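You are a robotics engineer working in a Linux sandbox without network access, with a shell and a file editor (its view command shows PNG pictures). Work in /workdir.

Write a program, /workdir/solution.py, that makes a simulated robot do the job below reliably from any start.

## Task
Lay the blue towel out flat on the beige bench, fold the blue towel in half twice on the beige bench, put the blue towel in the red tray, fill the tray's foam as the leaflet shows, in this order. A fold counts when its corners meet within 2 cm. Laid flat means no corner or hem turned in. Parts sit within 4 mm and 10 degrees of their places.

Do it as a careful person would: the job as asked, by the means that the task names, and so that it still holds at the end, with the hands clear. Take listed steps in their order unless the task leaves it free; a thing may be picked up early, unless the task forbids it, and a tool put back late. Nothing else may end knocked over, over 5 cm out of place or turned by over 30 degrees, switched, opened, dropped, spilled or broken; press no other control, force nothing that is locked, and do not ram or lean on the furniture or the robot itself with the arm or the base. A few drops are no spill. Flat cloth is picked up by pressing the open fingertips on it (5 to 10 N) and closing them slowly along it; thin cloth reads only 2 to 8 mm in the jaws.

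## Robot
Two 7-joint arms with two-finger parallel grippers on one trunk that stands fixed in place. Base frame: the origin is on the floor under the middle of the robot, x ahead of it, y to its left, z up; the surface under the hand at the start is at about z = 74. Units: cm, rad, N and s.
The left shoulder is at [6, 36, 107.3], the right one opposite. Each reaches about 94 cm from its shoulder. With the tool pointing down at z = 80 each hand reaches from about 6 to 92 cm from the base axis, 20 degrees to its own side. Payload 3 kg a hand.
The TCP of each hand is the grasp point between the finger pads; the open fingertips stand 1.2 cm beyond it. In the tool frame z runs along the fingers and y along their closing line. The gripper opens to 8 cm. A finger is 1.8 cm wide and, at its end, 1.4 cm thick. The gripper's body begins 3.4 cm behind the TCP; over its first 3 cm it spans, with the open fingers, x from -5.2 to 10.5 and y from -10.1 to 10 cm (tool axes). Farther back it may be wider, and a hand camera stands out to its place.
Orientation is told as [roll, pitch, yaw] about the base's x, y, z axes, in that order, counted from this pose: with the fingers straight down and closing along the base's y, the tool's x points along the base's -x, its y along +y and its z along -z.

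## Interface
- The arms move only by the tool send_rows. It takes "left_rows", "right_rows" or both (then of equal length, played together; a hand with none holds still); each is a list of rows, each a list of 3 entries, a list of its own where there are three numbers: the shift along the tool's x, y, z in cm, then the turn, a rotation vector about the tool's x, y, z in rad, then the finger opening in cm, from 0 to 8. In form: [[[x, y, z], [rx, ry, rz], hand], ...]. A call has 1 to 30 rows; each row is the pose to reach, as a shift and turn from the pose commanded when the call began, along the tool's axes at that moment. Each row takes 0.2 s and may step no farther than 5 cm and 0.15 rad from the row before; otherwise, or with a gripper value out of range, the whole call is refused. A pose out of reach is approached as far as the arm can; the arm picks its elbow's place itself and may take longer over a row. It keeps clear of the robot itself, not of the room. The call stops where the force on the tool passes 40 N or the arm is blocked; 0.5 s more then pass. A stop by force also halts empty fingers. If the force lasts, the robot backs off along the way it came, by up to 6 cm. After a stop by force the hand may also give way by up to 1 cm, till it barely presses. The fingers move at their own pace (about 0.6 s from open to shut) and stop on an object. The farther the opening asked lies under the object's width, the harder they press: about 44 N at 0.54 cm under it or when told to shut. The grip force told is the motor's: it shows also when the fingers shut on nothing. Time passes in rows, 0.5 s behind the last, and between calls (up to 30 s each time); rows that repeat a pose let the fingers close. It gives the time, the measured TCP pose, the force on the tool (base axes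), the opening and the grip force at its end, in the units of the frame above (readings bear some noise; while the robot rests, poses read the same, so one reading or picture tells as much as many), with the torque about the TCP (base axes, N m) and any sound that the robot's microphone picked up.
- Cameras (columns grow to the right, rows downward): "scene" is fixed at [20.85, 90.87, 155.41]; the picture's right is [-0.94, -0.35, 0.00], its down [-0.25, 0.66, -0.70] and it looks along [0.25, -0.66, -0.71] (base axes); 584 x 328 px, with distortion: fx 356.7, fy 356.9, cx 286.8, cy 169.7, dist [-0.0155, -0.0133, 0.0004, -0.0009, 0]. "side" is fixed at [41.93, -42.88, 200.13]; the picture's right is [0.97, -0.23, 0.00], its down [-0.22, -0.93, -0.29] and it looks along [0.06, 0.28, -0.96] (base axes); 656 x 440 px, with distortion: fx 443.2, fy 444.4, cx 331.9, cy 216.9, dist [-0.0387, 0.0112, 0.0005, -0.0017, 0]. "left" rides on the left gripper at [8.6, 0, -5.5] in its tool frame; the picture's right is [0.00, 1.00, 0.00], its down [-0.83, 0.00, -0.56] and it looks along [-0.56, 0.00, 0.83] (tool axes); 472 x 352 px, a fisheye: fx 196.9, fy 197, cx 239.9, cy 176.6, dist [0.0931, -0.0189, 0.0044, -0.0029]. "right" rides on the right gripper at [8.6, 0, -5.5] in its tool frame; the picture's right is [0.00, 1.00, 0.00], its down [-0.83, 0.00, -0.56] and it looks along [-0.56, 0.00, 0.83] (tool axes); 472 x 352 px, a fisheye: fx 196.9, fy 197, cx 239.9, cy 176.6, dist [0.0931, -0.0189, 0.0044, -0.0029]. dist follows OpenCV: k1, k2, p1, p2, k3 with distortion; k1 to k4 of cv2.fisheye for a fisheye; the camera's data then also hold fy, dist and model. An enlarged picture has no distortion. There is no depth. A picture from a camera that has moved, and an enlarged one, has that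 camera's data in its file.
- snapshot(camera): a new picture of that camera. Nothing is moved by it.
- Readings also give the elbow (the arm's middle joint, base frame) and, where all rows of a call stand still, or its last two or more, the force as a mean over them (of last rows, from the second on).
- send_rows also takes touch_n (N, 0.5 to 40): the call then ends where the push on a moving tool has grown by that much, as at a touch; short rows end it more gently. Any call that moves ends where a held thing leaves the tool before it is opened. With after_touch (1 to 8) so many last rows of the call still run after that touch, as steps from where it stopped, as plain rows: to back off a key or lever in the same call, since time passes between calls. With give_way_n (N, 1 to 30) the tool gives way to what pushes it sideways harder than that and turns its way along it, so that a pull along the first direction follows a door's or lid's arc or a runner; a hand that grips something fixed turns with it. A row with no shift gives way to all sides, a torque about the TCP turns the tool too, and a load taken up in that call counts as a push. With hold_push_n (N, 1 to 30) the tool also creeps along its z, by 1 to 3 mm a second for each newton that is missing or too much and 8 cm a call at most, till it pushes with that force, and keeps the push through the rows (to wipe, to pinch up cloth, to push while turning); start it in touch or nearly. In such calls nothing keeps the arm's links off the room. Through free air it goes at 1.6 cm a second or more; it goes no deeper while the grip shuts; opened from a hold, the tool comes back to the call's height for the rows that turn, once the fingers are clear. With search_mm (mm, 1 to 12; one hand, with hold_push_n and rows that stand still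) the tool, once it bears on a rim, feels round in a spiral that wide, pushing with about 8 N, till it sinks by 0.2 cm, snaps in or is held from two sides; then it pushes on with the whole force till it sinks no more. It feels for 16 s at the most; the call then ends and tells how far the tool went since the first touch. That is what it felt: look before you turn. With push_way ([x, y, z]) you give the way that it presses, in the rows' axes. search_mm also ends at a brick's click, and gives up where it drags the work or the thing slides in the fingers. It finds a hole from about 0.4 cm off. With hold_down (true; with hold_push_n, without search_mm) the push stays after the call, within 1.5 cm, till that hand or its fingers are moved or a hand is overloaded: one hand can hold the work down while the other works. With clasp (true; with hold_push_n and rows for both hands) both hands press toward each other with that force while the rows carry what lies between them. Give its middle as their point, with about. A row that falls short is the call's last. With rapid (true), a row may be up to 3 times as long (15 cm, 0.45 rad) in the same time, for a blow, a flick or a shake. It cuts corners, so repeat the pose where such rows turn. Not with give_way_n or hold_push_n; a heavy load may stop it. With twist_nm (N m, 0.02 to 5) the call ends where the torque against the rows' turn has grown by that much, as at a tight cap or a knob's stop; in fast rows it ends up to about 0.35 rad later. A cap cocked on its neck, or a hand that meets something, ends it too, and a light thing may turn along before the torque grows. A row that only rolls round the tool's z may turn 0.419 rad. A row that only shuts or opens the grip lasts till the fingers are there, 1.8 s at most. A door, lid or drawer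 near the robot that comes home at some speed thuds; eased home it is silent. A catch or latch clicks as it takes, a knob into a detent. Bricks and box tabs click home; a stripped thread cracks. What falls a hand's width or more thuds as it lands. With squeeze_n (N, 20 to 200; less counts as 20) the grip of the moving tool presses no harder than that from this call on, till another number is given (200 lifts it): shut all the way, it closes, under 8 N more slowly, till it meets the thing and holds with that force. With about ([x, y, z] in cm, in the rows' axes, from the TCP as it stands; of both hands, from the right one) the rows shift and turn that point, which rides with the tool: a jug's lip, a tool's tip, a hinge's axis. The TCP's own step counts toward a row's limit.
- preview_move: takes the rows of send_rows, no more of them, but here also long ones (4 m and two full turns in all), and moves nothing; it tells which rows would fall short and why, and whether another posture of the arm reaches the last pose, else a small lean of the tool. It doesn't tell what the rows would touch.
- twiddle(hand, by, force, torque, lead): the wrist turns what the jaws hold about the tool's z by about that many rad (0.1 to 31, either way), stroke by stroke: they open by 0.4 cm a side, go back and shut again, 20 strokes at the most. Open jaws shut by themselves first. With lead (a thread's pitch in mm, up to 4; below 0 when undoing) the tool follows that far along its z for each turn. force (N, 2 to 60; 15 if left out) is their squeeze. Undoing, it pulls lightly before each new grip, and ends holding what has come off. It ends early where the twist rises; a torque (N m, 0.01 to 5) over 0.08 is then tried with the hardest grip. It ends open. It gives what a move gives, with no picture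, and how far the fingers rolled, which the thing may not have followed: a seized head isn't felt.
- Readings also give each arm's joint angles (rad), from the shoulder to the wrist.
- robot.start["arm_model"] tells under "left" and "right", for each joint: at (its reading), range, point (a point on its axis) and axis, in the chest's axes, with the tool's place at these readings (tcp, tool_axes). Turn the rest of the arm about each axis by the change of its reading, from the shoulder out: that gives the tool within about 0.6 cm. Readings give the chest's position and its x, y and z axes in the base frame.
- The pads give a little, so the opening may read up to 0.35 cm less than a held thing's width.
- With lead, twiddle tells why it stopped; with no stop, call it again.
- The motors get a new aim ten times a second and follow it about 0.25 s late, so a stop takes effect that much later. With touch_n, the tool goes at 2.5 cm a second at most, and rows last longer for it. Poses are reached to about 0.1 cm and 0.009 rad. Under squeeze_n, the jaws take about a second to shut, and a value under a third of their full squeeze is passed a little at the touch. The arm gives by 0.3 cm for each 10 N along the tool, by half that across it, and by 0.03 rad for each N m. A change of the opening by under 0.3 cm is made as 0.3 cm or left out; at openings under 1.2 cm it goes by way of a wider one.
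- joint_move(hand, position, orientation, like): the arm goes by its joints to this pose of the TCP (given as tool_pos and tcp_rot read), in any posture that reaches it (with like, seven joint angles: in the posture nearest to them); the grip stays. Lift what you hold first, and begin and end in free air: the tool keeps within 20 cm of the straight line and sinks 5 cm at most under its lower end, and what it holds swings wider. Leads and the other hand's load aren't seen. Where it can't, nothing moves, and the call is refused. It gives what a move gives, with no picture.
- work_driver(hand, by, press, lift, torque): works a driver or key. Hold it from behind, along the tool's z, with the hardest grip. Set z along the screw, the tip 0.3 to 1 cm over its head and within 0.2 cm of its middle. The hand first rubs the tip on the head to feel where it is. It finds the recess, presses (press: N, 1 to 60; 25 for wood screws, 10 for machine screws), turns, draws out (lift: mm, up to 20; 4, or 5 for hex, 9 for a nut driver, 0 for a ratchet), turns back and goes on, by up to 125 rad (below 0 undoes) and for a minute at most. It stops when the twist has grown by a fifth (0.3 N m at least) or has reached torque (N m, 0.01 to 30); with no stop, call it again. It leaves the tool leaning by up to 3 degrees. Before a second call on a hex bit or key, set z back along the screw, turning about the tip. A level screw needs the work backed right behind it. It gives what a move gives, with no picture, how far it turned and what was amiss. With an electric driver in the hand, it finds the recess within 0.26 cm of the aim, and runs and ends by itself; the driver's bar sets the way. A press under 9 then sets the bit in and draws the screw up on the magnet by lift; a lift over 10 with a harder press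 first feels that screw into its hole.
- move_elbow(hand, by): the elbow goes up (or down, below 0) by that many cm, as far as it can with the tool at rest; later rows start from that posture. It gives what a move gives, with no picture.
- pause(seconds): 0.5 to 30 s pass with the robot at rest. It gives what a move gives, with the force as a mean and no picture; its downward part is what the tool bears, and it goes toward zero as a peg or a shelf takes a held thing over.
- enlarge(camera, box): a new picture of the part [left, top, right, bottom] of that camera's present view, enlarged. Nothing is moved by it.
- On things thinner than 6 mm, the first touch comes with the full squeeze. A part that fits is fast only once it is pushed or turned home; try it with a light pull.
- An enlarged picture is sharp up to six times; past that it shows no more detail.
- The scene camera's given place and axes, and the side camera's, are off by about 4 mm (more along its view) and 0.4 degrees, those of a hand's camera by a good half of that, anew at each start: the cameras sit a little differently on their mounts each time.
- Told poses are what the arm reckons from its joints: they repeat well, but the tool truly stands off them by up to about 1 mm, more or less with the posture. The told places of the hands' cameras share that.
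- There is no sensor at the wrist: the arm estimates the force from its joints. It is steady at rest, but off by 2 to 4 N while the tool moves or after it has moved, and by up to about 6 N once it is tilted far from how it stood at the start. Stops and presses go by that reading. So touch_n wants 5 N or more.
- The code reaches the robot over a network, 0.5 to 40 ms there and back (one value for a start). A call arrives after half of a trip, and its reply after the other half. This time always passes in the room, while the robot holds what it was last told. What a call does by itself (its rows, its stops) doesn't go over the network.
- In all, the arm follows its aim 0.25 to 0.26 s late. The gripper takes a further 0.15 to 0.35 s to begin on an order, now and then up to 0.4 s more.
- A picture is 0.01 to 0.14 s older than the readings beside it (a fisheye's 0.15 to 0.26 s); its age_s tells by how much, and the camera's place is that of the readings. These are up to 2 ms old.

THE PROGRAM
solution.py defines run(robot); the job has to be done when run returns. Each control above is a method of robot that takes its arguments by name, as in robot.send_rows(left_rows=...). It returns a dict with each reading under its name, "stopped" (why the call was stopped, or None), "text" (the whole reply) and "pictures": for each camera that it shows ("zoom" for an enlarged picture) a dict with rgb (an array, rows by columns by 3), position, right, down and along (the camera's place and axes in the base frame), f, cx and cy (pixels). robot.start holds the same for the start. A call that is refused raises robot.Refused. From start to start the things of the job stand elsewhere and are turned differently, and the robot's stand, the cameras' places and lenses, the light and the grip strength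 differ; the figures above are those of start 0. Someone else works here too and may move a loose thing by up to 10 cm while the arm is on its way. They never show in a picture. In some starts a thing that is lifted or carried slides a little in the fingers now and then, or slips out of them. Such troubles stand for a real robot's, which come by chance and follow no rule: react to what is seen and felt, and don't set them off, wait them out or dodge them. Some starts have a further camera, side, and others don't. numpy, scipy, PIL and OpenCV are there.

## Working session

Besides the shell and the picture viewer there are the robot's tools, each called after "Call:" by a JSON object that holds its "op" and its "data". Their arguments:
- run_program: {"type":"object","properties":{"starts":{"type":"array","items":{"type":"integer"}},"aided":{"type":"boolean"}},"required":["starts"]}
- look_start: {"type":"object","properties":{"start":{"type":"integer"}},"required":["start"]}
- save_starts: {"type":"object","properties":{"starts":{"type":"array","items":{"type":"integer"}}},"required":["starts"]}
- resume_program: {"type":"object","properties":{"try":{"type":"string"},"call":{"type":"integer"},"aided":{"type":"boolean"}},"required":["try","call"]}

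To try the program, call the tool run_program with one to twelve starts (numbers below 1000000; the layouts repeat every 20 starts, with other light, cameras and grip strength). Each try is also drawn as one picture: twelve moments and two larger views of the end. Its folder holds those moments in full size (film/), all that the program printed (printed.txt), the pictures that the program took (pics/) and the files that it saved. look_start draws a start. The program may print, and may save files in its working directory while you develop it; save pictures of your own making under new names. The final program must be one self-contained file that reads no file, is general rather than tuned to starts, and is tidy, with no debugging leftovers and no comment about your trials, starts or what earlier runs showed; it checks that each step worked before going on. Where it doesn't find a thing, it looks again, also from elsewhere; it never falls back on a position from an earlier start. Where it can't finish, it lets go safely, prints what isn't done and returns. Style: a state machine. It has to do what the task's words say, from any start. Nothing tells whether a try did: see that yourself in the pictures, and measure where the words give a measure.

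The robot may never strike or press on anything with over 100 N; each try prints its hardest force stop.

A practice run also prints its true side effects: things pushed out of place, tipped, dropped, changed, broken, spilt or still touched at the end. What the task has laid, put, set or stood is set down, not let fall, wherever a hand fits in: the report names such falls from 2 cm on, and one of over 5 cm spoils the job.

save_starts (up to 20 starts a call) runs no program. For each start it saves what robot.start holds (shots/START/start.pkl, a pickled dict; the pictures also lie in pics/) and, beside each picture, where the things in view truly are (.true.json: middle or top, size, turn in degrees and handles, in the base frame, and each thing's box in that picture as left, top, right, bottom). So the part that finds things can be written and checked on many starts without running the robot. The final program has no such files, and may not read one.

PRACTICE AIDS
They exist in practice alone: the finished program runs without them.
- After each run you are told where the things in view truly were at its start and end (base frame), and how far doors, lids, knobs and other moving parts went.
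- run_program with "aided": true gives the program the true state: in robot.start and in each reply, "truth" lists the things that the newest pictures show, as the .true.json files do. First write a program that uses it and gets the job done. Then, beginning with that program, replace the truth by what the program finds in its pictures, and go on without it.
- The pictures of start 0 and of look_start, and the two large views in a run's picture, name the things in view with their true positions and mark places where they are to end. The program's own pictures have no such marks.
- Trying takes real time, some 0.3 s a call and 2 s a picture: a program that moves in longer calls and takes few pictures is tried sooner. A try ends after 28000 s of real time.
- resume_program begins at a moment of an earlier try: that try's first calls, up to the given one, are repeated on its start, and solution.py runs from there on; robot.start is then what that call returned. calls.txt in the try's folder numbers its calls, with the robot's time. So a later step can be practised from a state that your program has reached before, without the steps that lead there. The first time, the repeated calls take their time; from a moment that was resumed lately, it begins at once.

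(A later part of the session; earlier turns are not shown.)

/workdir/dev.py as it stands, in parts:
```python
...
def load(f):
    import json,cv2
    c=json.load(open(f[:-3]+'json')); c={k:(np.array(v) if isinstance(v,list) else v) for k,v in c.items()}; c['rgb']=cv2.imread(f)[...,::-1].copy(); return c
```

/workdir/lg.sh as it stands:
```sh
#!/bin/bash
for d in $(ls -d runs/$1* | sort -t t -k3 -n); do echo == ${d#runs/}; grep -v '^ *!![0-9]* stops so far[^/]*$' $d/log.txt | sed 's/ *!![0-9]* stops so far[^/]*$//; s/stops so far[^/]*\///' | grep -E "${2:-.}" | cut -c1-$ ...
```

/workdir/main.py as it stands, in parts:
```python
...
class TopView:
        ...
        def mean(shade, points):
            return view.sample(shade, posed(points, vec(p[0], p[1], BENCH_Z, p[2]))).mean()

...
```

Call:
{"op": "run_program", "data": {"starts": [328,338,331,335,324,333], "aided": true}}

```text
start 328: the program ran to its end; ended at 336 s after 168 calls; force stops 3, the hardest at 40 N; side effects: none; picture: runs/096_start328/film.png
truly, at the start (base frame, cm): blue towel middle [43.5, 6.3, 76.0], its own corners [[47.1, 6.8, 74.1], [49.3, -2.7, 75.6], [46.4, -5.5, 75.5], [37.9, 15.0, 74.1]], 28% lying open; beige bench top [49.8, 8.0, 74.0], turned -90.0 degrees; red tray top [53.0, -24.0, 74.4], turned -90.0 degrees; grease tin middle [42.5, 43.2, 75.8], turned -168.0 degrees; oil bottle middle [43.5, 56.2, 78.3], turned -16.0 degrees; threadlock bottle middle [67.5, 16.1, 77.5], turned 57.0 degrees; bit case middle [31.1, 48.2, 76.1], turned -6.0 degrees; earplug case middle [50.9, 28.1, 76.0], turned 152.0 degrees; air coupling middle [45.6, 33.9, 76.1], turned 69.0 degrees; leaflet middle [64.6, 47.0, 88.3], turned -91.0 degrees; red tray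 middle [46.5, -24.0, 75.5], turned -90.0 degrees
truly, at the end (base frame, cm): blue towel middle [53.4, -29.7, 75.1], its own corners [[46.1, -21.3, 74.5], [45.7, -21.4, 74.5], [47.1, -21.5, 75.0], [49.7, -26.3, 74.6]], 24% lying open; beige bench top [49.8, 8.0, 74.0], turned -90.0 degrees; red tray top [53.2, -30.4, 74.4], turned -89.0 degrees; grease tin middle [42.5, 43.2, 75.8], turned -168.0 degrees; oil bottle middle [43.5, 56.2, 78.3], turned -16.0 degrees; threadlock bottle middle [31.9, 63.2, 77.5], turned -9.0 degrees; bit case middle [31.1, 48.2, 76.1], turned -6.0 degrees; earplug case middle [49.0, 46.9, 76.0], turned 179.0 degrees; air coupling middle [45.6, 33.9, 76.1], turned 69.0 degrees; red tray middle [46.7, -30.5, 75.5], turned -89.0 degrees; leaflet middle [64.9, 47.0, 88.3], turned -90.0 degrees

start 338: the program ran to its end; ended at 292 s after 160 calls; force stops 6, the hardest at 50 N; side effects: none; picture: runs/096_start338/film.png
truly, at the start (base frame, cm): blue towel middle [56.2, 10.2, 75.9], its own corners [[58.0, 13.7, 74.1], [65.6, 10.5, 74.1], [64.9, 1.8, 75.0], [44.5, 12.8, 74.1]], 31% lying open; beige bench top [49.7, 13.0, 74.0], turned -90.0 degrees; red tray top [53.0, -19.0, 74.4], turned -90.0 degrees; grease tin middle [40.0, 40.3, 75.8], turned -160.0 degrees; oil bottle middle [32.1, 32.5, 78.3], turned -145.0 degrees; threadlock bottle middle [41.5, 29.6, 77.5], turned -128.0 degrees; bit case middle [37.6, 50.3, 76.1], turned 25.0 degrees; earplug case middle [47.3, 24.6, 76.0], turned 139.0 degrees; air coupling middle [55.1, 56.3, 76.1], turned -89.0 degrees; leaflet middle [66.9, 47.7, 88.3], turned -91.0 degrees; red tray middle [46.5, -19.0, 75.5], turned -90.0 degrees
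truly, at the end (base frame, cm): blue towel middle [43.6, 7.3, 75.0], its own corners [[44.3, -3.1, 74.1], [61.0, 9.5, 74.1], [29.0, 14.1, 74.1], [31.2, 10.9, 75.8]], 37% lying open; beige bench top [49.7, 13.0, 74.0], turned -90.0 degrees; red tray top [53.1, -25.7, 74.4], turned -90.0 degrees; grease tin middle [40.0, 40.3, 75.8], turned -160.0 degrees; oil bottle middle [32.2, 62.1, 78.3], turned -15.0 degrees; threadlock bottle middle [48.9, 38.2, 77.5], turned -167.0 degrees; bit case middle [37.6, 50.3, 76.1], turned 25.0 degrees; earplug case middle [48.2, 47.9, 76.0], turned 89.0 degrees; air coupling middle [55.1, 56.3, 76.1], turned -89.0 degrees; leaflet middle [66.9, 47.7, 88.3], turned -91.0 degrees

start 331: the program ran to its end; ended at 344 s after 197 calls; force stops 20, the hardest at 40 N; side effects: none; picture: runs/096_start331/film.png
truly, at the start (base frame, cm): blue towel middle [54.0, -8.9, 76.1], its own corners [[58.1, -9.2, 74.1], [62.0, -15.4, 75.5], [52.7, -20.8, 74.1], [46.8, 2.0, 74.1]], 31% lying open; beige bench top [54.7, -7.0, 74.0], turned -90.0 degrees; red tray top [58.0, -39.0, 74.4], turned -90.0 degrees; grease tin middle [57.8, 27.8, 75.8], turned -38.0 degrees; oil bottle middle [34.1, 21.8, 78.3], turned 126.0 degrees; threadlock bottle middle [33.4, 8.6, 77.5], turned -24.0 degrees; bit case middle [34.1, 37.1, 76.1], turned -61.0 degrees; earplug case middle [43.2, 28.3, 76.0], turned -23.0 degrees; air coupling middle [44.8, 21.2, 76.1], turned 3.0 degrees; leaflet middle [71.4, 31.5, 88.3], turned -90.0 degrees; red tray middle [51.5, -39.0, 75.5], turned -90.0 degrees
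truly, at the end (base frame, cm): blue towel middle [54.4, -7.7, 74.5], its own corners [[58.8, -17.5, 75.5], [58.8, -16.9, 74.1], [58.2, -17.2, 74.2], [58.6, -18.5, 75.0]], 27% lying open; beige bench top [54.7, -7.0, 74.0], turned -90.0 degrees; red tray top [58.4, -46.1, 74.4], turned -92.0 degrees; grease tin middle [57.8, 27.8, 75.8], turned -38.0 degrees; oil bottle middle [34.1, 21.8, 78.3], turned 126.0 degrees; threadlock bottle middle [54.8, 18.0, 77.5], turned 4.0 degrees; bit case middle [34.1, 37.1, 76.1], turned -61.0 degrees; earplug case middle [43.2, 28.3, 76.0], turned -23.0 degrees; air coupling middle [44.8, 21.2, 76.1], turned 3.0 degrees; leaflet middle [71.4, 31.5, 88.3], turned -90.0 degrees

start 335: the program ran to its end; ended at 386 s after 194 calls; force stops 0; side effects: none; picture: runs/096_start335/film.png
truly, at the start (base frame, cm): blue towel middle [54.9, 10.3, 75.9], its own corners [[59.3, 9.2, 74.1], [63.2, 4.1, 75.4], [54.4, -2.1, 74.1], [46.9, 20.6, 74.1]], 32% lying open; beige bench top [59.8, 13.0, 74.0], turned -90.0 degrees; red tray top [63.0, -19.0, 74.4], turned -90.0 degrees; grease tin middle [53.4, 60.8, 75.8], turned -99.0 degrees; oil bottle middle [50.8, 53.4, 78.3], turned 99.0 degrees; threadlock bottle middle [39.9, 39.5, 77.5], turned 91.0 degrees; bit case middle [47.2, 31.9, 76.1], turned 30.0 degrees; earplug case middle [47.8, 39.2, 76.0], turned -80.0 degrees; air coupling middle [51.2, 46.2, 76.1], turned 64.0 degrees; red tray middle [56.5, -19.0, 75.5], turned -90.0 degrees; leaflet middle [72.8, 46.3, 88.3], turned -89.0 degrees
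truly, at the end (base frame, cm): blue towel middle [63.2, -25.7, 74.9], its own corners [[56.6, -17.3, 74.9], [53.6, -17.9, 74.5], [55.0, -17.9, 75.0], [56.8, -17.4, 74.7]], 27% lying open; beige bench top [59.8, 13.0, 74.0], turned -90.0 degrees; red tray top [63.1, -25.7, 74.4], turned -91.0 degrees; grease tin middle [53.4, 60.8, 75.8], turned -99.0 degrees; oil bottle middle [50.8, 53.4, 78.3], turned 99.0 degrees; threadlock bottle middle [39.9, 39.5, 77.5], turned 91.0 degrees; bit case middle [38.7, 59.1, 76.1], turned 179.0 degrees; earplug case middle [47.8, 39.2, 76.0], turned -80.0 degrees; air coupling middle [51.2, 46.2, 76.1], turned 64.0 degrees; red tray middle [56.6, -25.6, 75.5], turned -91.0 degrees; leaflet middle [72.8, 46.3, 88.3], turned -89.0 degrees

start 324: the program ran to its end; ended at 586 s after 297 calls; force stops 1, the hardest at 40 N; side effects: none; picture: runs/096_start324/film.png
truly, at the start (base frame, cm): blue towel middle [71.4, 5.6, 76.0], its own corners [[73.8, 6.3, 74.1], [79.7, -1.6, 75.3], [75.1, -6.2, 75.9], [62.4, 13.8, 77.1]], 29% lying open; beige bench top [69.8, 3.0, 74.0], turned -90.0 degrees; red tray top [73.0, -29.0, 74.4], turned -90.0 degrees; grease tin middle [65.1, 15.6, 75.8], turned -90.0 degrees; oil bottle middle [50.9, 31.8, 78.3], turned -137.0 degrees; threadlock bottle middle [57.0, 46.1, 77.5], turned 121.0 degrees; bit case middle [68.8, 24.3, 76.1], turned -10.0 degrees; earplug case middle [69.6, 30.0, 76.0], turned -17.0 degrees; air coupling middle [62.7, 37.2, 76.1], turned 115.0 degrees; red tray middle [66.5, -29.0, 75.5], turned -90.0 degrees; leaflet middle [86.0, 40.6, 88.3], turned -89.0 degrees
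truly, at the end (base frame, cm): blue towel middle [73.4, -34.9, 74.9], its own corners [[65.8, -27.1, 75.4], [66.5, -25.9, 74.5], [66.5, -26.2, 74.7], [65.6, -26.5, 75.4]], 25% lying open; beige bench top [69.8, 3.0, 74.0], turned -90.0 degrees; red tray top [73.0, -35.8, 74.4], turned -90.0 degrees; grease tin middle [64.4, 54.1, 75.8], turned -13.0 degrees; oil bottle middle [50.9, 31.8, 78.3], turned -137.0 degrees; threadlock bottle middle [57.0, 46.1, 77.5], turned 121.0 degrees; bit case middle [69.4, 44.9, 76.1], turned 0.0 degrees; earplug case middle [69.6, 30.0, 76.0], turned -17.0 degrees; air coupling middle [62.7, 37.2, 76.1], turned 115.0 degrees; red tray middle [66.5, -35.7, 75.5], turned -90.0 degrees; leaflet middle [86.0, 40.6, 88.3], turned -89.0 degrees

start 333: the program ran to its end; ended at 220 s after 115 calls; force stops 0; side effects: none; picture: runs/096_start333/film.png
truly, at the start (base frame, cm): blue towel middle [61.5, -11.7, 75.9], its own corners [[65.2, -10.1, 74.1], [70.9, -15.6, 75.6], [65.6, -23.0, 75.1], [52.7, -3.4, 74.1]], 31% lying open; beige bench top [59.7, -7.0, 74.0], turned -90.0 degrees; red tray top [63.0, -39.0, 74.4], turned -90.0 degrees; grease tin middle [50.2, 22.5, 75.8], turned 7.0 degrees; oil bottle middle [42.0, 32.1, 78.3], turned -12.0 degrees; threadlock bottle middle [61.6, 21.7, 77.5], turned 20.0 degrees; bit case middle [49.5, 34.5, 76.1], turned -66.0 degrees; earplug case middle [62.0, 33.5, 76.0], turned 24.0 degrees; air coupling middle [41.5, 38.9, 76.1], turned 105.0 degrees; red tray middle [56.5, -39.0, 75.5], turned -90.0 degrees; leaflet middle [75.8, 31.4, 88.3], turned -94.0 degrees
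truly, at the end (base frame, cm): blue towel middle [60.1, -11.9, 74.5], its own corners [[65.1, -21.6, 74.8], [64.5, -21.6, 74.1], [64.0, -22.0, 74.2], [65.4, -22.4, 75.3]], 27% lying open; beige bench top [59.7, -7.0, 74.0], turned -90.0 degrees; red tray top [63.3, -46.3, 74.4], turned -91.0 degrees; grease tin middle [50.2, 22.5, 75.8], turned 7.0 degrees; oil bottle middle [42.0, 32.1, 78.3], turned -12.0 degrees; threadlock bottle middle [61.6, 21.7, 77.5], turned 20.0 degrees; bit case middle [49.5, 34.5, 76.1], turned -66.0 degrees; earplug case middle [62.0, 33.5, 76.0], turned 24.0 degrees; air coupling middle [41.5, 38.9, 76.1], turned 105.0 degrees; leaflet middle [75.8, 31.4, 88.3], turned -94.0 degrees
```

```bash
cd /workdir; ./lg.sh 096 . 170 | grep -v '^>> \(assess\|make_room\)\|fallen\|in tray\|^END\|^\[end\|far left\|  span\|  hem'
```

```text
== 096_start324
>> survey @0 t0
>> clear @8 t8
take l bit 1.3 [68.8 24.4 77.2 -1.7  0.  -0. ] 1.6   !!20 stopped in row 5 (left hand): the held thing left the tool
Setback in 'clear': a move was cut short
>> clear @24 t33
Setback in 'clear': the grease tin cannot be placed
>> clear @48 t79
take l bit 1.3 [69.  24.7 77.2  1.3 -0.   0. ] 1.6 set 0.01 5.38
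Setback in 'clear': the grease tin cannot be placed
>> clear @82 t145
take l gre 0.2 [65.2 15.4 78.  -1.3  0.   0. ] 0.0 set -0.08 4.74
[look0] #123 t219/444 (27.8 23.8 0.1) (33.8 15.9 1.3) (29.1 11.3 1.9) (17.9 32.9 0.1) 0.3 top 5.5 
   neat False [18.36 18.84] area 329 fill 0.950 gap 3.5 groove 21.0 19.2 c [24.    9.99] -0.17
>> spread @123 t219
  press [(0.25, 6), (0.32, 5)] lifted [0.29, 0.19]
[look0] #146 t262/649 (26.3 29.7 0.6) (27.3 -3.7 0.1) (-2.4 -4.8 -4.6) (-1.5 28.3 -5.0) 0.86 top 0.6 
   neat False [28.14 32.58] area 917 fill 1.001 gap 0.4 groove 0.0 0.0 c [12.93  0.29] 0.03
>> draw_out @146 t262
  press [(0.17, 4), (0.23, 5)] drawn [array([-2.7,  1.5,  3.1]), array([-0.9,  0. ,  4.7])] -14.289202334885175
[look0] #153 t277/688 (35.2 29.0 0.6) (35.8 -4.3 0.1) (2.0 -5.1 0.1) (1.6 28.6 0.1) 1.0 top 0.6 
   neat True [33.38 32.94] area 1103 fill 1.003 gap 0.3 groove 0.0 0.0 c [18.58 -0.52] 0.02
>> fold_once @153 t277
  place [10.2  6.6  2.6  2.4]
  press [(0.28, 5), (0.33, 8)] lifted [0.22, 0.26]
[look1] #171 t326/897 (-3.1 11.4 -0.3) (28.6 -0.4 0.1) (29.3 -0.2 0.1) (-2.6 10.7 0.0) 0.52 top 1.1 meet 0.9
   neat True [33.81 16.57] area 560 fill 1.000 gap 0.6 groove 0.0 0.0 c [15.76  0.7 ] -0.33
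>> fold_twice @171 t326
  jut 2.08 edge -0.69
  press [(0.49, 7), (0.26, 8)]  !!178 stopped in row 14 (right hand):  limit at 40 N
  press [(0.23, 8)]  !!184 stopped in row 11 (left hand): the held thing left the tool
 shut [0.16, 0.29] lifted [0.16, 0.26]
Setback in 'fold_twice': the right hand holds only one layer
[look0] #197 t377/1114 (-2.6 10.5 0.0) (28.5 -0.3 0.1) (28.8 -0.1 0.2) (-2.4 10.3 0.1) 0.51 top 0.9 meet 0.3
   neat False [33.28 16.46] area 546 fill 0.997 gap 0.5 groove 0.0 0.0 c [15.76  0.77] -0.32
>> fold_twice @197 t377
  jut 1.65 edge -0.69
  press [(0.41, 6), (0.26, 7)]  !!204 stopped in row 14 (right hand): the held thing left the tool
  press [(0.23, 7)]  !!210 stopped in row 11 (left hand): the held thing left the tool
 shut [0.29, 0.29] lifted [0.19, 0.26]
Setback in 'fold_twice': the right hand holds only one layer
[look0] #223 t432/1335 (-1.8 9.6 0.1) (28.5 -0.3 0.1) (28.5 -0.1 0.3) (-1.7 9.4 0.2) 0.5 top 2.1 meet 0.2
   neat False [32.72 16.41] area 535 fill 0.997 gap 0.8 groove 0.0 0.0 c [15.87  0.54] -0.30
>> fold_twice @223 t432
  jut 1.00 edge -0.69
  press [(0.38, 8), (0.21, 7)]  press [(0.23, 8)]  !!235 stopped in row 9 (left hand): the held thing left the tool
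 shut [0.19, 0.26] lifted [0.19, 0.26]
Setback in 'fold_twice': the right hand holds only one layer
[look0] #248 t478/1500 (-2.1 9.5 0.1) (28.5 -0.3 0.1) (28.5 -0.1 0.3) (-1.2 8.8 0.1) 0.5 top 2.3 meet 1.1
   neat False [32.74 16.45] area 537 fill 0.997 gap 1.0 groove 0.0 0.0 c [15.91  0.45] -0.30
>> fold_twice @248 t478
  jut 1.18 edge -0.69
  press [(0.39, 6), (0.25, 7)]  press [(0.26, 8)]  !!260 stopped in row 8 (left hand): the held thing left the tool
  !!261 stopped in row 3 (left hand): the held thing left the tool
 shut [0.19, 0.38] lifted [0.19, 0.26]
   bites {'left': 3.0, 'right': 3.2}
  corner [ 0.   -0.06]
[look2] #271 t530/1746 (30.0 0.6 0.6) (28.5 -0.3 0.1) (28.5 -0.1 0.3) (29.5 -0.5 0.8) 0.26 top 2.3 MEET 1.7
   neat False [16.45 16.58] area 274 fill 1.004 gap 0.6 groove 2.5 1.2 c [24.08 -2.14] -0.31
>> even_out @271 t530
  short [0.0, 0.0]
Setback in 'even_out': the second fold is not neat
[look0] #282 t545/1768 (30.0 0.6 0.6) (28.5 -0.3 0.1) (28.5 -0.1 0.3) (29.5 -0.5 0.8) 0.26 top 2.3 MEET 1.7
   neat False [16.33 16.56] area 271 fill 1.002 gap 0.6 groove 1.6 0.4 c [24.28 -2.1 ] -0.32
>> even_out @282 t545
  short [0.0, 0.0]
>> stow @282 t545
   tow posture [ 0.87  0.64 -0.4   1.49  0.27  1.07  1.52]
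  press [(0.13, 4)] lifted [0.35]
[look2] #297 t586/1959 (19.8 -9.6 1.4) (20.5 -8.4 0.5) (20.5 -8.7 0.7) (19.6 -9.0 1.4) 0.25 top 3.3 MEET 1.4
   neat True [16.33 16.27] area 266 fill 1.003 gap 1.0 groove 0.2 0.0 c [ 27.7  -29.86] -0.09
  inside -1.1 groove 0.0
>> settle @297 t586
  short [0.0, 0.0]
>> dock @297 t586
Not done: fill the foam; put the tray back
== 096_start328
>> survey @0 t0
>> clear @8 t7
take l thr 0.1 [67.8 15.9 77.6  0.1  0.  -0.3] -1.0 set 0.03 2.22
  !!29 left hand: row 1 (row 1: joint 5, 6 at its end; short by 1.9 cm and 0.0 rad)
  !!30 left hand: row 1 (row 1: joint 5, 6 at its end; short by 1.8 cm and 0.017 rad)
  !!31 left hand: row 1 (row 1: joint 5, 6 at its end; short by 3.9 cm and 0.017 rad)
Setback in 'clear': a pose is out of reach
>> clear @35 t46
take l ear 0.5 [51.  27.9 77.  -0.6  0.   0. ] 0.0 set -0.01 2.57
[look0] #73 t112/237 (21.1 19.3 0.1) (23.2 9.8 1.6) (20.4 7.0 1.5) (11.9 27.5 0.1) 0.28 top 6.0 
   neat False [17.17 18.35] area 305 fill 0.969 gap 3.7 groove 19.4 16.8 c [15.34  5.71] -0.33
>> spread @73 t112
  press [(0.25, 7), (0.21, 7)] lifted [0.26, 0.26]
[look0] #93 t153/455 (23.2 31.9 0.5) (26.1 -1.5 0.1) (-1.8 -3.0 -5.8) (-0.6 26.6 -6.1) 0.81 top 0.7 
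   neat False [26.32 32.69] area 859 fill 0.998 gap 1.1 groove 0.0 0.0 c [11.58  2.17] 0.07
>> draw_out @93 t153
  press [(0.22, 7), (0.12, 3)] drawn [array([-4. , -0.8,  6.7]), array([-2.9,  2.9,  2.1])] -14.345886669694508
[look0] #100 t168/501 (35.1 28.9 0.4) (35.7 -4.5 0.1) (2.0 -4.5 0.1) (1.8 28.4 0.1) 1.0 top 0.8 
   neat True [33.43 33.25] area 1110 fill 0.999 gap 0.5 groove 0.0 0.0 c [18.29 -0.2 ] 0.00
>> fold_once @100 t168
  place [1.3 2.6 1.6 2.3]
  press [(0.3, 9), (0.25, 4)] lifted [0.29, 0.31]
  !!116 stopped in row 8 (right hand):  limit at 40 N
[look1] #121 t223/705 (28.4 -1.4 0.8) (-3.2 9.6 0.4) (-2.6 10.0 0.1) (27.2 3.5 0.2) 0.52 top 1.5 meet 5.0
   neat True [33.87 16.7 ] area 566 fill 1.000 gap 0.7 groove 0.0 0.0 c [15.28 -0.43] -0.37
>> fold_twice @121 t223
  jut 2.67 edge -1.00
  press [(0.32, 6), (0.16, 5)]  !!128 stopped in row 16 (right hand): the held thing left the tool
  press [(0.26, 10)] shut [0.26, 0.35] lifted [0.26, 0.26]
   bites {'left': 2.4, 'right': 3.929395079065269}
  corner [0.56 0.43]
[look2] #143 t275/950 (28.4 -1.2 0.2) (28.9 -1.6 0.3) (27.4 -0.8 0.6) (27.1 4.3 0.2) 0.26 top 2.6 MEET 6.2
   neat True [16.83 16.71] area 282 fill 1.001 gap 0.3 groove 1.0 0.0 c [23.59 -3.29] -0.33
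>> even_out @143 t275
  short [1.5000000000000004, 0.0]
  press [(0.16, 7)][look2] #150 t288/1000 (28.5 -1.1 0.1) (29.2 -1.7 0.2) (28.2 -1.2 0.6) (26.5 4.6 0.2) 0.26 top 2.6 MEET 6.9
   neat True [16.68 16.76] area 280 fill 1.003 gap 0.4 groove 0.1 0.0 c [23.67 -3.35] -0.32
  short [0.0, 0.0]
>> stow @150 t288
   tow posture [ 0.78  0.2   0.03  2.12 -0.01  0.83  1.9 ]
  press [(0.1, 4)]  !!157 stopped in row 1 (right hand):  limit at 40 N
  !!158 stopped in row 4 (right hand):  limit at 40 N
 lifted [0.4]
[look2] #167 t336/1233 (20.1 -8.8 0.5) (19.7 -8.9 0.5) (21.1 -9.0 1.0) (23.7 -13.8 0.6) 0.24 top 4.0 MEET 6.3
   neat True [16.7  16.39] area 271 fill 0.989 gap 0.9 groove 0.1 0.0 c [ 27.32 -29.52] -0.08
  inside -1.2 groove 0.0
>> settle @167 t336
  short [0.0, 0.0]
>> dock @167 t336
Not done: fill the foam; put the tray back
== 096_start331
>> survey @0 t0
>> clear @8 t9
take l thr 3.0 [33.4  8.5 77.8 -0.8  0.   0. ] -0.3 set -0.03 2.22
[look0] #42 t65/128 (27.1 18.3 0.1) (31.0 12.1 1.5) (21.8 6.7 0.1) (15.8 29.5 0.1) 0.31 top 5.7 
   neat False [19.55 17.43] area 353 fill 1.035 gap 2.0 groove 13.3 12.3 c [20.68  6.21] -0.23
>> spread @42 t65
  press [(0.36, 11), (0.27, 10)]  !!47 stopped in row 7 (right hand):  limit at 40 N
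 lifted [0.28, 0.24]
[look0] #66 t102/316 (23.8 30.8 0.4) (26.4 -2.5 0.1) (-1.6 -4.8 -5.6) (-0.8 27.3 -7.5) 0.83 top 0.6 
   neat False [26.92 33.36] area 897 fill 0.999 gap 1.2 groove 0.0 0.0 c [11.98  1.07] 0.06
>> draw_out @66 t102
  press [(0.22, 9), (0.19, 6)] drawn [array([-3.4,  0.7,  6.9]), array([-4.5, -0.7,  5.9])] -14.5
[look0] #73 t118/365 (34.8 29.0 0.3) (35.2 -4.2 0.1) (1.3 -5.1 0.1) (1.2 28.4 0.1) 1.0 top 0.6 
   neat True [33.88 33.84] area 1145 fill 0.998 gap 0.6 groove 0.0 0.0 c [17.67  0.  ] -0.00
>> fold_once @73 t118
  place [ 3.7  2.3 13.6  2.3]
  press [(0.3, 10), (0.27, 23)]  !!77 stopped in row 1 (right hand):  limit at 40 N
  !!78 stopped in row 2 (right hand):  limit at 40 N
  !!79 stopped in row 1 (right hand):  limit at 40 N
  !!80 stopped in row 2 (right hand):  limit at 40 N
  !!81 stopped in row 2 (right hand):  limit at 40 N
  !!82 stopped in row 1 (right hand):  limit at 40 N
  !!83 stopped in row 2 (right hand):  limit at 40 N
  !!84 stopped in row 3 (right hand):  limit at 40 N
  !!85 stopped in row 1 (right hand):  limit at 40 N
 lifted [0.3, 0.0]
  !!89 stopped in row 5 (right hand):  limit at 40 N
  !!90 stopped in row 1 (right hand):  limit at 40 N
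  !!91 stopped in row 1 (right hand):  limit at 40 N
  !!92 stopped in row 1 (right hand):  limit at 40 N
  !!93 stopped in row 1 (right hand):  limit at 40 N
  !!94 stopped in row 1 (right hand):  limit at 40 N
  !!95 stopped in row 1 (right hand):  limit at 40 N
  !!96 stopped in row 1 (right hand):  limit at 40 N
  press [(0.41, 1)]  !!97 stopped in row 2 (right hand):  limit at 40 N
 lifted [0.28]
[look1] #112 t185/672 (-3.4 22.2 -0.3) (28.1 10.4 0.1) (28.6 9.9 0.2) (-3.0 21.7 0.0) 0.52 top 1.2 meet 0.7
   neat True [34.23 17.03] area 582 fill 0.999 gap 0.6 groove 0.0 0.0 c [15.32 11.47] -0.36
>> fold_twice @112 t185
  jut 2.09 edge -1.37
  press [(0.36, 10), (0.22, 7)]  press [(0.27, 11)]  !!124 stopped in row 10 (left hand):  limit at 40 N
 shut [0.22, 0.28] lifted [0.18, 0.28]
Setback in 'fold_twice': the right hand holds only one layer
[look0] #137 t235/856 (-3.1 22.0 0.0) (28.1 10.5 0.1) (27.3 10.2 0.1) (-2.5 21.4 0.3) 0.49 top 2.1 meet 0.9
   neat False [33.48 16.65] area 553 fill 0.993 gap 1.2 groove 0.0 0.0 c [15.2  11.47] -0.32
>> fold_twice @137 t235
  jut 1.85 edge -1.37
  press [(0.34, 10), (0.21, 8)]  press [(0.25, 10)] shut [0.18, 0.28] lifted [0.18, 0.28]
Setback in 'fold_twice': the right hand holds only one layer
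[look0] #161 t280/1025 (-3.1 22.3 0.2) (28.1 10.5 0.1) (27.3 10.2 0.1) (-2.3 21.5 0.1) 0.49 top 2.4 meet 1.1
   neat False [33.41 16.68] area 551 fill 0.989 gap 1.6 groove 0.0 0.0 c [15.27 11.42] -0.33
>> fold_twice @161 t280
  jut 1.89 edge -1.37
  press [(0.33, 9), (0.21, 6)]  !!168 stopped in row 13 (right hand): the held thing left the tool
  press [(0.27, 11)] shut [0.2, 0.36] lifted [0.2, 0.26]
   bites {'left': 2.8, 'right': 2.755255910848541}
  corner [-0.44 -0.08]
[look2] #183 t329/1263 (27.8 10.0 1.5) (27.8 10.6 0.1) (27.2 10.3 0.2) (27.6 9.0 1.0) 0.27 top 3.3 MEET 1.6
   neat False [16.97 18.1 ] area 302 fill 0.982 gap 1.6 groove 4.8 3.0 c [23.77  8.01] -0.42
>> even_out @183 t329
  short [0.0, 0.0]
Setback in 'even_out': the second fold is not neat
[look0] #194 t344/1287 (27.8 10.0 1.5) (27.8 10.6 0.1) (27.2 10.3 0.2) (27.6 9.0 1.0) 0.27 top 3.3 MEET 1.6
   neat False [16.69 17.94] area 293 fill 0.980 gap 1.5 groove 3.8 2.4 c [23.72  7.96] -0.41
>> shake_out @194 t344
Not done: lay the towel flat; fold it twice; put it in the tray; fill the foam; put the tray back
== 096_start333
>> survey @0 t0
>> clear @8 t9
[look0] #33 t49/93 (29.2 17.4 0.1) (35.0 11.9 1.6) (29.6 4.5 1.1) (16.8 24.1 0.1) 0.31 top 5.8 
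   neat False [19.4 17.5] area 343 fill 1.011 gap 3.6 groove 17.8 15.9 c [23.42  2.9 ] -0.23
>> spread @33 t49
  press [(0.23, 8), (0.29, 7)]  !!40 stopped in row 3 (right hand): the held thing left the tool
 lifted [0.26, 0.19]
[look0] #57 t91/310 (25.6 30.8 0.5) (27.6 -2.5 0.1) (-2.2 -4.5 -4.7) (-1.1 27.8 -5.6) 0.86 top 0.6 
   neat False [28.3  33.06] area 934 fill 0.999 gap 1.0 groove 0.0 0.0 c [12.68  1.44] 0.05
>> draw_out @57 t91
  press [(0.2, 6), (0.23, 6)] drawn [array([-1.9,  1.8,  6.6]), array([-3.7,  0.6,  4.5])] -14.5
[look0] #64 t106/359 (35.1 28.8 0.2) (35.6 -4.3 0.1) (1.8 -5.1 0.1) (1.8 28.3 0.1) 1.0 top 0.5 
   neat True [33.7  33.45] area 1128 fill 1.000 gap 0.4 groove 0.0 0.0 c [18.23  0.33] 0.00
>> fold_once @64 t106
  place [7.  2.3 9.6 2.3]
  press [(0.29, 7), (0.32, 8)] lifted [0.26, 0.26]
[look1] #82 t154/570 (-3.0 18.4 -0.3) (28.5 5.9 0.1) (28.8 5.6 0.3) (-2.4 17.7 -0.3) 0.51 top 1.5 meet 0.9
   neat True [34.03 16.84] area 572 fill 0.999 gap 1.0 groove 0.0 0.0 c [15.62  7.28] -0.36
>> fold_twice @82 t154
  jut 1.95 edge -1.04
  press [(0.33, 5), (0.24, 9)]  press [(0.25, 6)] shut [0.19, 0.38] lifted [0.19, 0.26]
   bites {'left': 2.4, 'right': 3.145482719675463}
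  corner [-0.26 -0.06]
[look2] #103 t204/790 (29.1 5.9 0.8) (28.5 5.9 0.1) (28.0 5.5 0.2) (29.5 5.1 1.3) 0.27 top 2.6 MEET 1.5
   neat False [17.17 17.46] area 298 fill 0.993 gap 0.8 groove 2.9 2.0 c [24.23  3.8 ] -0.36
>> even_out @103 t204
  short [0.0, 0.0]
Setback in 'even_out': the second fold is not neat
[look0] #114 t220/816 (29.1 5.9 0.8) (28.5 5.9 0.1) (28.0 5.5 0.2) (29.5 5.1 1.3) 0.27 top 2.6 MEET 1.5
   neat False [17.01 17.34] area 292 fill 0.989 gap 0.9 groove 1.6 1.1 c [24.29  3.71] -0.37
>> shake_out @114 t220
Not done: lay the towel flat; fold it twice; put it in the tray; fill the foam; put the tray back
== 096_start335
>> survey @0 t0
>> clear @8 t8
take l bit 2.7 [47.3 32.1 77.2 -1.   0.3  0.2] 1.6   !!20 stopped in row 5 (left hand): the held thing left the tool
Setback in 'clear': a move was cut short
>> clear @25 t33
take l bit 2.2 [47.  32.5 77.2 -0.9  0.2  0.2] 1.6 set 0.02 5.39
[look0] #63 t101/206 (23.2 16.7 0.1) (27.2 11.6 1.4) (18.4 5.4 0.1) (10.9 28.1 0.1) 0.32 top 6.2 
   neat False [19.42 16.94] area 345 fill 1.050 gap 2.7 groove 19.1 17.3 c [16.35  5.92] -0.22
>> spread @63 t101
  press [(0.21, 7), (0.27, 7)] lifted [0.32, 0.7]
[look0] #86 t144/416 (25.5 28.8 0.4) (23.9 -4.5 0.1) (-1.4 -2.9 -8.1) (-1.1 29.2 -6.4) 0.8 top 0.5 
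   neat False [26.04 32.6 ] area 846 fill 0.997 gap 0.9 groove 0.0 0.0 c [11.5   0.48] -0.04
>> draw_out @86 t144
  press [(0.17, 4), (0.22, 6)] drawn [array([-2.1,  0.2,  2.5]), array([-2.1, -0.2,  3.2])] -14.301813473615411
[look0] #93 t160/462 (34.5 28.9 0.3) (34.9 -4.5 0.1) (1.2 -4.8 0.1) (1.0 28.3 0.2) 1.0 top 1.0 
   neat True [33.34 32.94] area 1096 fill 0.998 gap 0.5 groove 0.0 0.0 c [17.78 -0.18] -0.00
>> fold_once @93 t160
  place [3.9 7.1 2.6 2.4]
  press [(0.27, 8), (0.31, 9)] lifted [0.24, 0.24]
[look1] #111 t204/657 (29.0 -0.6 1.1) (-2.6 10.4 0.3) (-2.2 10.7 0.1) (29.5 0.0 0.6) 0.52 top 1.3 meet 0.8
   neat True [33.6  16.65] area 561 fill 1.003 gap 0.2 groove 0.0 0.0 c [16.04  0.43] -0.35
>> fold_twice @111 t204
  jut 1.75 edge -0.79
  press [(0.28, 6), (0.25, 7)]  press [(0.24, 9)] shut [0.32, 0.28] lifted [0.21, 0.28]
Setback in 'fold_twice': the right hand holds only one layer
[look0] #135 t259/866 (28.4 -0.6 1.0) (-2.4 10.0 0.2) (-1.9 9.9 0.1) (29.5 0.0 0.7) 0.5 top 1.6 meet 1.3
   neat False [33.26 16.36] area 544 fill 1.000 gap 0.6 groove 0.0 0.0 c [15.94  0.16] -0.32
>> fold_twice @135 t259
  jut 1.54 edge -0.79
  press [(0.29, 8), (0.23, 7)]  !!142 stopped in row 16 (right hand): the held thing left the tool
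  press [(0.25, 8)] shut [0.53, 0.38] lifted [0.21, 0.28]
   bites {'left': 2.6, 'right': 3.0763884111815467}
  corner [-0.09  0.29]
[look2] #158 t310/1115 (28.5 -0.7 0.3) (30.7 -0.7 0.9) (29.0 -0.2 0.7) (29.5 -0.1 0.3) 0.26 top 2.0 MEET 2.1
   neat True [16.93 16.79] area 284 fill 0.999 gap 0.5 groove 1.0 0.0 c [24.24 -2.67] -0.29
>> even_out @158 t310
  short [1.1500000000000001, 0.0]
  press [(0.2, 10)][look2] #165 t323/1160 (29.0 -0.7 0.4) (31.7 -0.8 0.2) (30.0 -0.5 1.0) (29.7 -0.1 0.1) 0.27 top 2.3 MEET 2.7
   neat True [17.34 16.83] area 289 fill 0.990 gap 0.9 groove 0.2 0.0 c [25.01 -2.77] -0.29
  short [1.2000000000000002, 0.0]
  press [(0.18, 8)][look2] #172 t335/1201 (29.7 -0.8 0.5) (32.5 -0.9 0.2) (31.0 -0.5 0.9) (30.0 -0.1 0.3) 0.27 top 2.2 MEET 2.9
   neat True [17.47 16.86] area 291 fill 0.988 gap 1.0 groove 0.1 0.0 c [25.7  -2.99] -0.27
>> stow @172 t335
   tow posture [ 0.81  0.53 -0.07  1.6   0.04  1.01  1.78]
  press [(0.15, 3)] lifted [0.38]
[look2] #187 t373/1352 (21.1 -9.7 0.7) (18.5 -10.3 0.6) (20.2 -10.3 0.8) (20.8 -9.9 0.6) 0.26 top 3.3 MEET 2.7
   neat True [17.68 16.48] area 288 fill 0.988 gap 1.2 groove 0.1 0.0 c [ 27.55 -30.61] -0.03
  inside -0.9 groove 0.0
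>> settle @187 t373
  short [1.4500000000000004, 0.0]
  press [(0.2, 6)][look2] #194 t386/1390 (20.6 -9.8 0.9) (17.6 -10.4 0.5) (19.0 -10.4 1.0) (20.8 -9.9 0.7) 0.27 top 3.1 MEET 3.2
   neat True [17.82 16.57] area 292 fill 0.988 gap 1.0 groove 0.0 0.0 c [ 26.76 -30.46] -0.02
  short [0.0, 0.0]
>> dock @194 t386
Not done: fill the foam; put the tray back
== 096_start338
>> survey @0 t0
>> clear @8 t7
Setback in 'clear': the oil bottle cannot be placed
>> clear @28 t38
take l thr 1.8 [41.5 29.7 77.6  0.8 -0.2  0.2] 0.0 set 0.64 2.17
take l oil 4.4 [32.1 32.6 78.3 -1.5  0.7  0.1] 0.8 set -0.03 3.12
take l ear 1.9 [47.3 24.5 77.  -0.8  0.   0. ] -1.6 set 0.00 2.55
[look0] #87 t148/295 (32.0 21.2 0.1) (39.6 18.0 0.1) (39.0 9.3 1.0) (18.5 20.3 0.1) 0.31 top 5.6 
   neat False [19.97 16.61] area 334 fill 1.007 gap 4.1 groove 18.3 13.6 c [29.32  3.73] 0.33
>> spread @87 t148
  press [(0.63, 15), (0.25, 9)] lifted [0.0, 0.3]
  press [(0.7, 17)] lifted [0.27]
[look0] #109 t194/545 (8.4 27.9 0.1) (15.3 18.9 2.3) (24.5 17.4 1.0) (2.9 1.0 0.1) 0.37 top 5.2 
   neat False [18.36 21.18] area 404 fill 1.040 gap 5.8 groove 26.0 22.6 c [8.89 1.38] -0.69
>> spread @109 t194
  !!113 stopped in row 5 (right hand):  limit at 40 N
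  !!114 stopped in row 1 (right hand):  limit at 40 N
  press [(0.31, 11), (0.32, 2)]  !!116 stopped in row 1 (right hand):  limit at 40 N
 lifted [0.19, 0.27]
[look0] #131 t234/726 (16.5 -5.3 0.1) (19.8 23.3 0.1) (-0.6 21.2 -8.1) (-0.6 3.8 -7.3) 0.57 top 4.0 
   neat False [23.09 25.19] area 574 fill 0.987 gap 4.0 groove 6.6 5.9 c [ 9.91 -1.32] -0.28
>> draw_out @131 t234
  press [(0.2, 8), (0.19, 6)]  !!135 stopped in row 7 (right hand):  limit at 40 N
 drawn [array([-2.5, -2. ,  6.7]), array([-3.9, -1.4,  9. ])] -10.594637001797679
[look0] #139 t251/786 (33.9 -2.1 0.1) (31.3 27.7 0.1) (1.9 22.9 0.1) (2.9 1.0 2.7) 0.8 top 3.0 
   neat False [32.58 27.16] area 891 fill 1.007 gap 0.9 groove 1.4 0.9 c [18.71  0.4 ] -0.03
>> spread @139 t251
  press [(0.3, 7), (0.29, 10)] lifted [0.15, 0.68]
  !!147 stopped in row 8 (left hand):  limit at 50 N (hand on the other arm)
  !!148 stopped in row 4 (left hand):  limit at 50 N (hand on the other arm)
Setback in 'spread': a move was cut short
[look0] #160 t292/927 (18.3 4.4 0.1) (35.0 17.0 0.1) (3.0 21.6 0.1) (5.2 18.4 1.8) 0.37 top 3.3 
   neat False [27.33 13.12] area 393 fill 1.096 gap 2.6 groove 13.6 11.1 c [19.13  2.45] -0.38
Giving up on 'spread'.
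>> tidy @160 t292
Not done: lay the towel flat; fold it twice; put it in the tray; fill the foam; put the tray back
```

```bash
cd /workdir; sed -n '145,149p' runs/096_start338/calls.log | cut -c1-420; grep -h hem runs/096_start338/log.txt; python - <<'E'
import pickle,numpy as np,cv2
ims=[]
for f in ('096_start324/look2_271','096_start331/look2_183','096_start333/look2_103','096_start335/look2_158','093_start311/look2_219','093_start308/look0_165','096_start328/look2_143','093_start304/look2_127'):
    (rim,rgb,o),tr=pickle.load(open(f'runs/{f}.pkl','rb'))
    c=((rim.min(0)+rim.max(0))/2-o)/0.1; x,y=c.astype(int)
    im=rgb[max(y-125,0):y+125,max(x-125,0):x+125].astype(float); im=np.clip((im-im[100:150,100:150].mean((0,1)))*2.2+im[100:150,100:150].mean((0,1)),0,255).astype(np.uint8)
    im=cv2.resize(im,(330,330))[::-1].copy(); cv2.putText(im,f[9:12]+f[-4:],(3,14),0,.5,(255,0,0),1); ims.append(im)
cv2.imwrite('tmp/a.png',np.vstack([np.hstack(ims[:4]),np.hstack(ims[4:])])[...,::-1])
E
```

```text
145 send_rows  t267.2 |l1 [29.95,-5.71,75.42] [0.0,-0.0,-1.81] w0.3 g5.5 F[-1.8,-1.0,7.8] q[-0.3,1.2,1.2,2.3,-1.6,1.1,0.1] |r1 [58.07,-7.14,75.4] [-0.0,-0.0,1.48] w0.76 g31.3 F[-1.0,-1.4,8.4] q[-0.4,1.0,0.9,1.9,-1.1,0.8,-0.3]
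146 send_rows  t268.5 |l4 [30.45,-5.64,78.58] [0.0,-0.0,-1.81] w0.15 g36.0 F[-0.1,-0.6,-0.5] q[-0.3,1.2,1.3,2.3,-1.5,1.1,0.1] |r4 [57.71,-7.27,78.39] [-0.0,-0.0,1.48] w0.68 g29.6 F[0.6,0.9,-1.3] q[-0.4,1.0,1.0,2.0,-1.1,0.9,-0.3]
147 send_rows  t270.6 |l13 [36.45,2.3,95.6] [0.05,0.0,-1.78] w0.15 g35.7 F[-0.8,2.0,0.3] q[-0.8,1.1,1.7,2.4,-1.2,1.3,-0.1] |r13 [53.76,-6.37,95.82] [0.03,0.02,0.78] w0.68 g28.6 F[-0.4,1.0,0.9] q[-0.7,0.6,1.3,2.1,-0.7,1.0,0.2] !! stopped in row 8 (left hand): the force on the tool passed its limit at 50 N (the readings are from after the stop) (hand on the other arm); the commanded pose is now the measured one
148 send_rows  t271.9 |l19 [37.39,3.61,97.31] [0.06,0.01,-1.79] w0.15 g36.3 F[-0.8,0.7,0.5] q[-0.8,1.1,1.8,2.4,-1.2,1.3,-0.2] |r19 [53.61,-6.58,97.72] [0.02,0.03,0.62] w0.68 g29.0 F[0.3,-0.3,1.3] q[-0.7,0.5,1.3,2.1,-0.6,1.0,0.3] !! stopped in row 4 (left hand): the force on the tool passed its limit at 50 N (the readings are from after the stop) (hand on the other arm); the commanded pose is now the measured one
149 send_rows  t274.4 |l10 [31.33,9.84,78.28] [0.06,0.01,-1.79] w0.15 g35.2 F[0.2,0.5,1.2] q[-0.8,1.2,1.3,2.7,-1.7,1.1,0.0] |r10 [47.6,-0.5,78.55] [0.02,0.02,0.64] w0.68 g28.5 F[2.5,-0.7,-1.3] q[-0.2,0.8,0.9,2.1,-1.0,0.7,0.7]
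  hem 1.3 [array([37.8,  9.8,  1.1, -0.5,  0. ,  0. ]), array([20. ,  7.7,  1.3,  0.5,  0.1, -0.2])]
  hem 3.7 [array([22.8,  4.8,  1.1, -2.2,  0. , -0. ]), array([  4.1, -11.7,   1.1,   1.9,  -0. ,  -0. ])]
  hem 3.3 [array([  4.7, -10.4,   1.1,  -1.8,   0. ,  -0. ]), array([ 32.9, -12.1,   1.1,   1.5,  -0. ,   0. ])]
```

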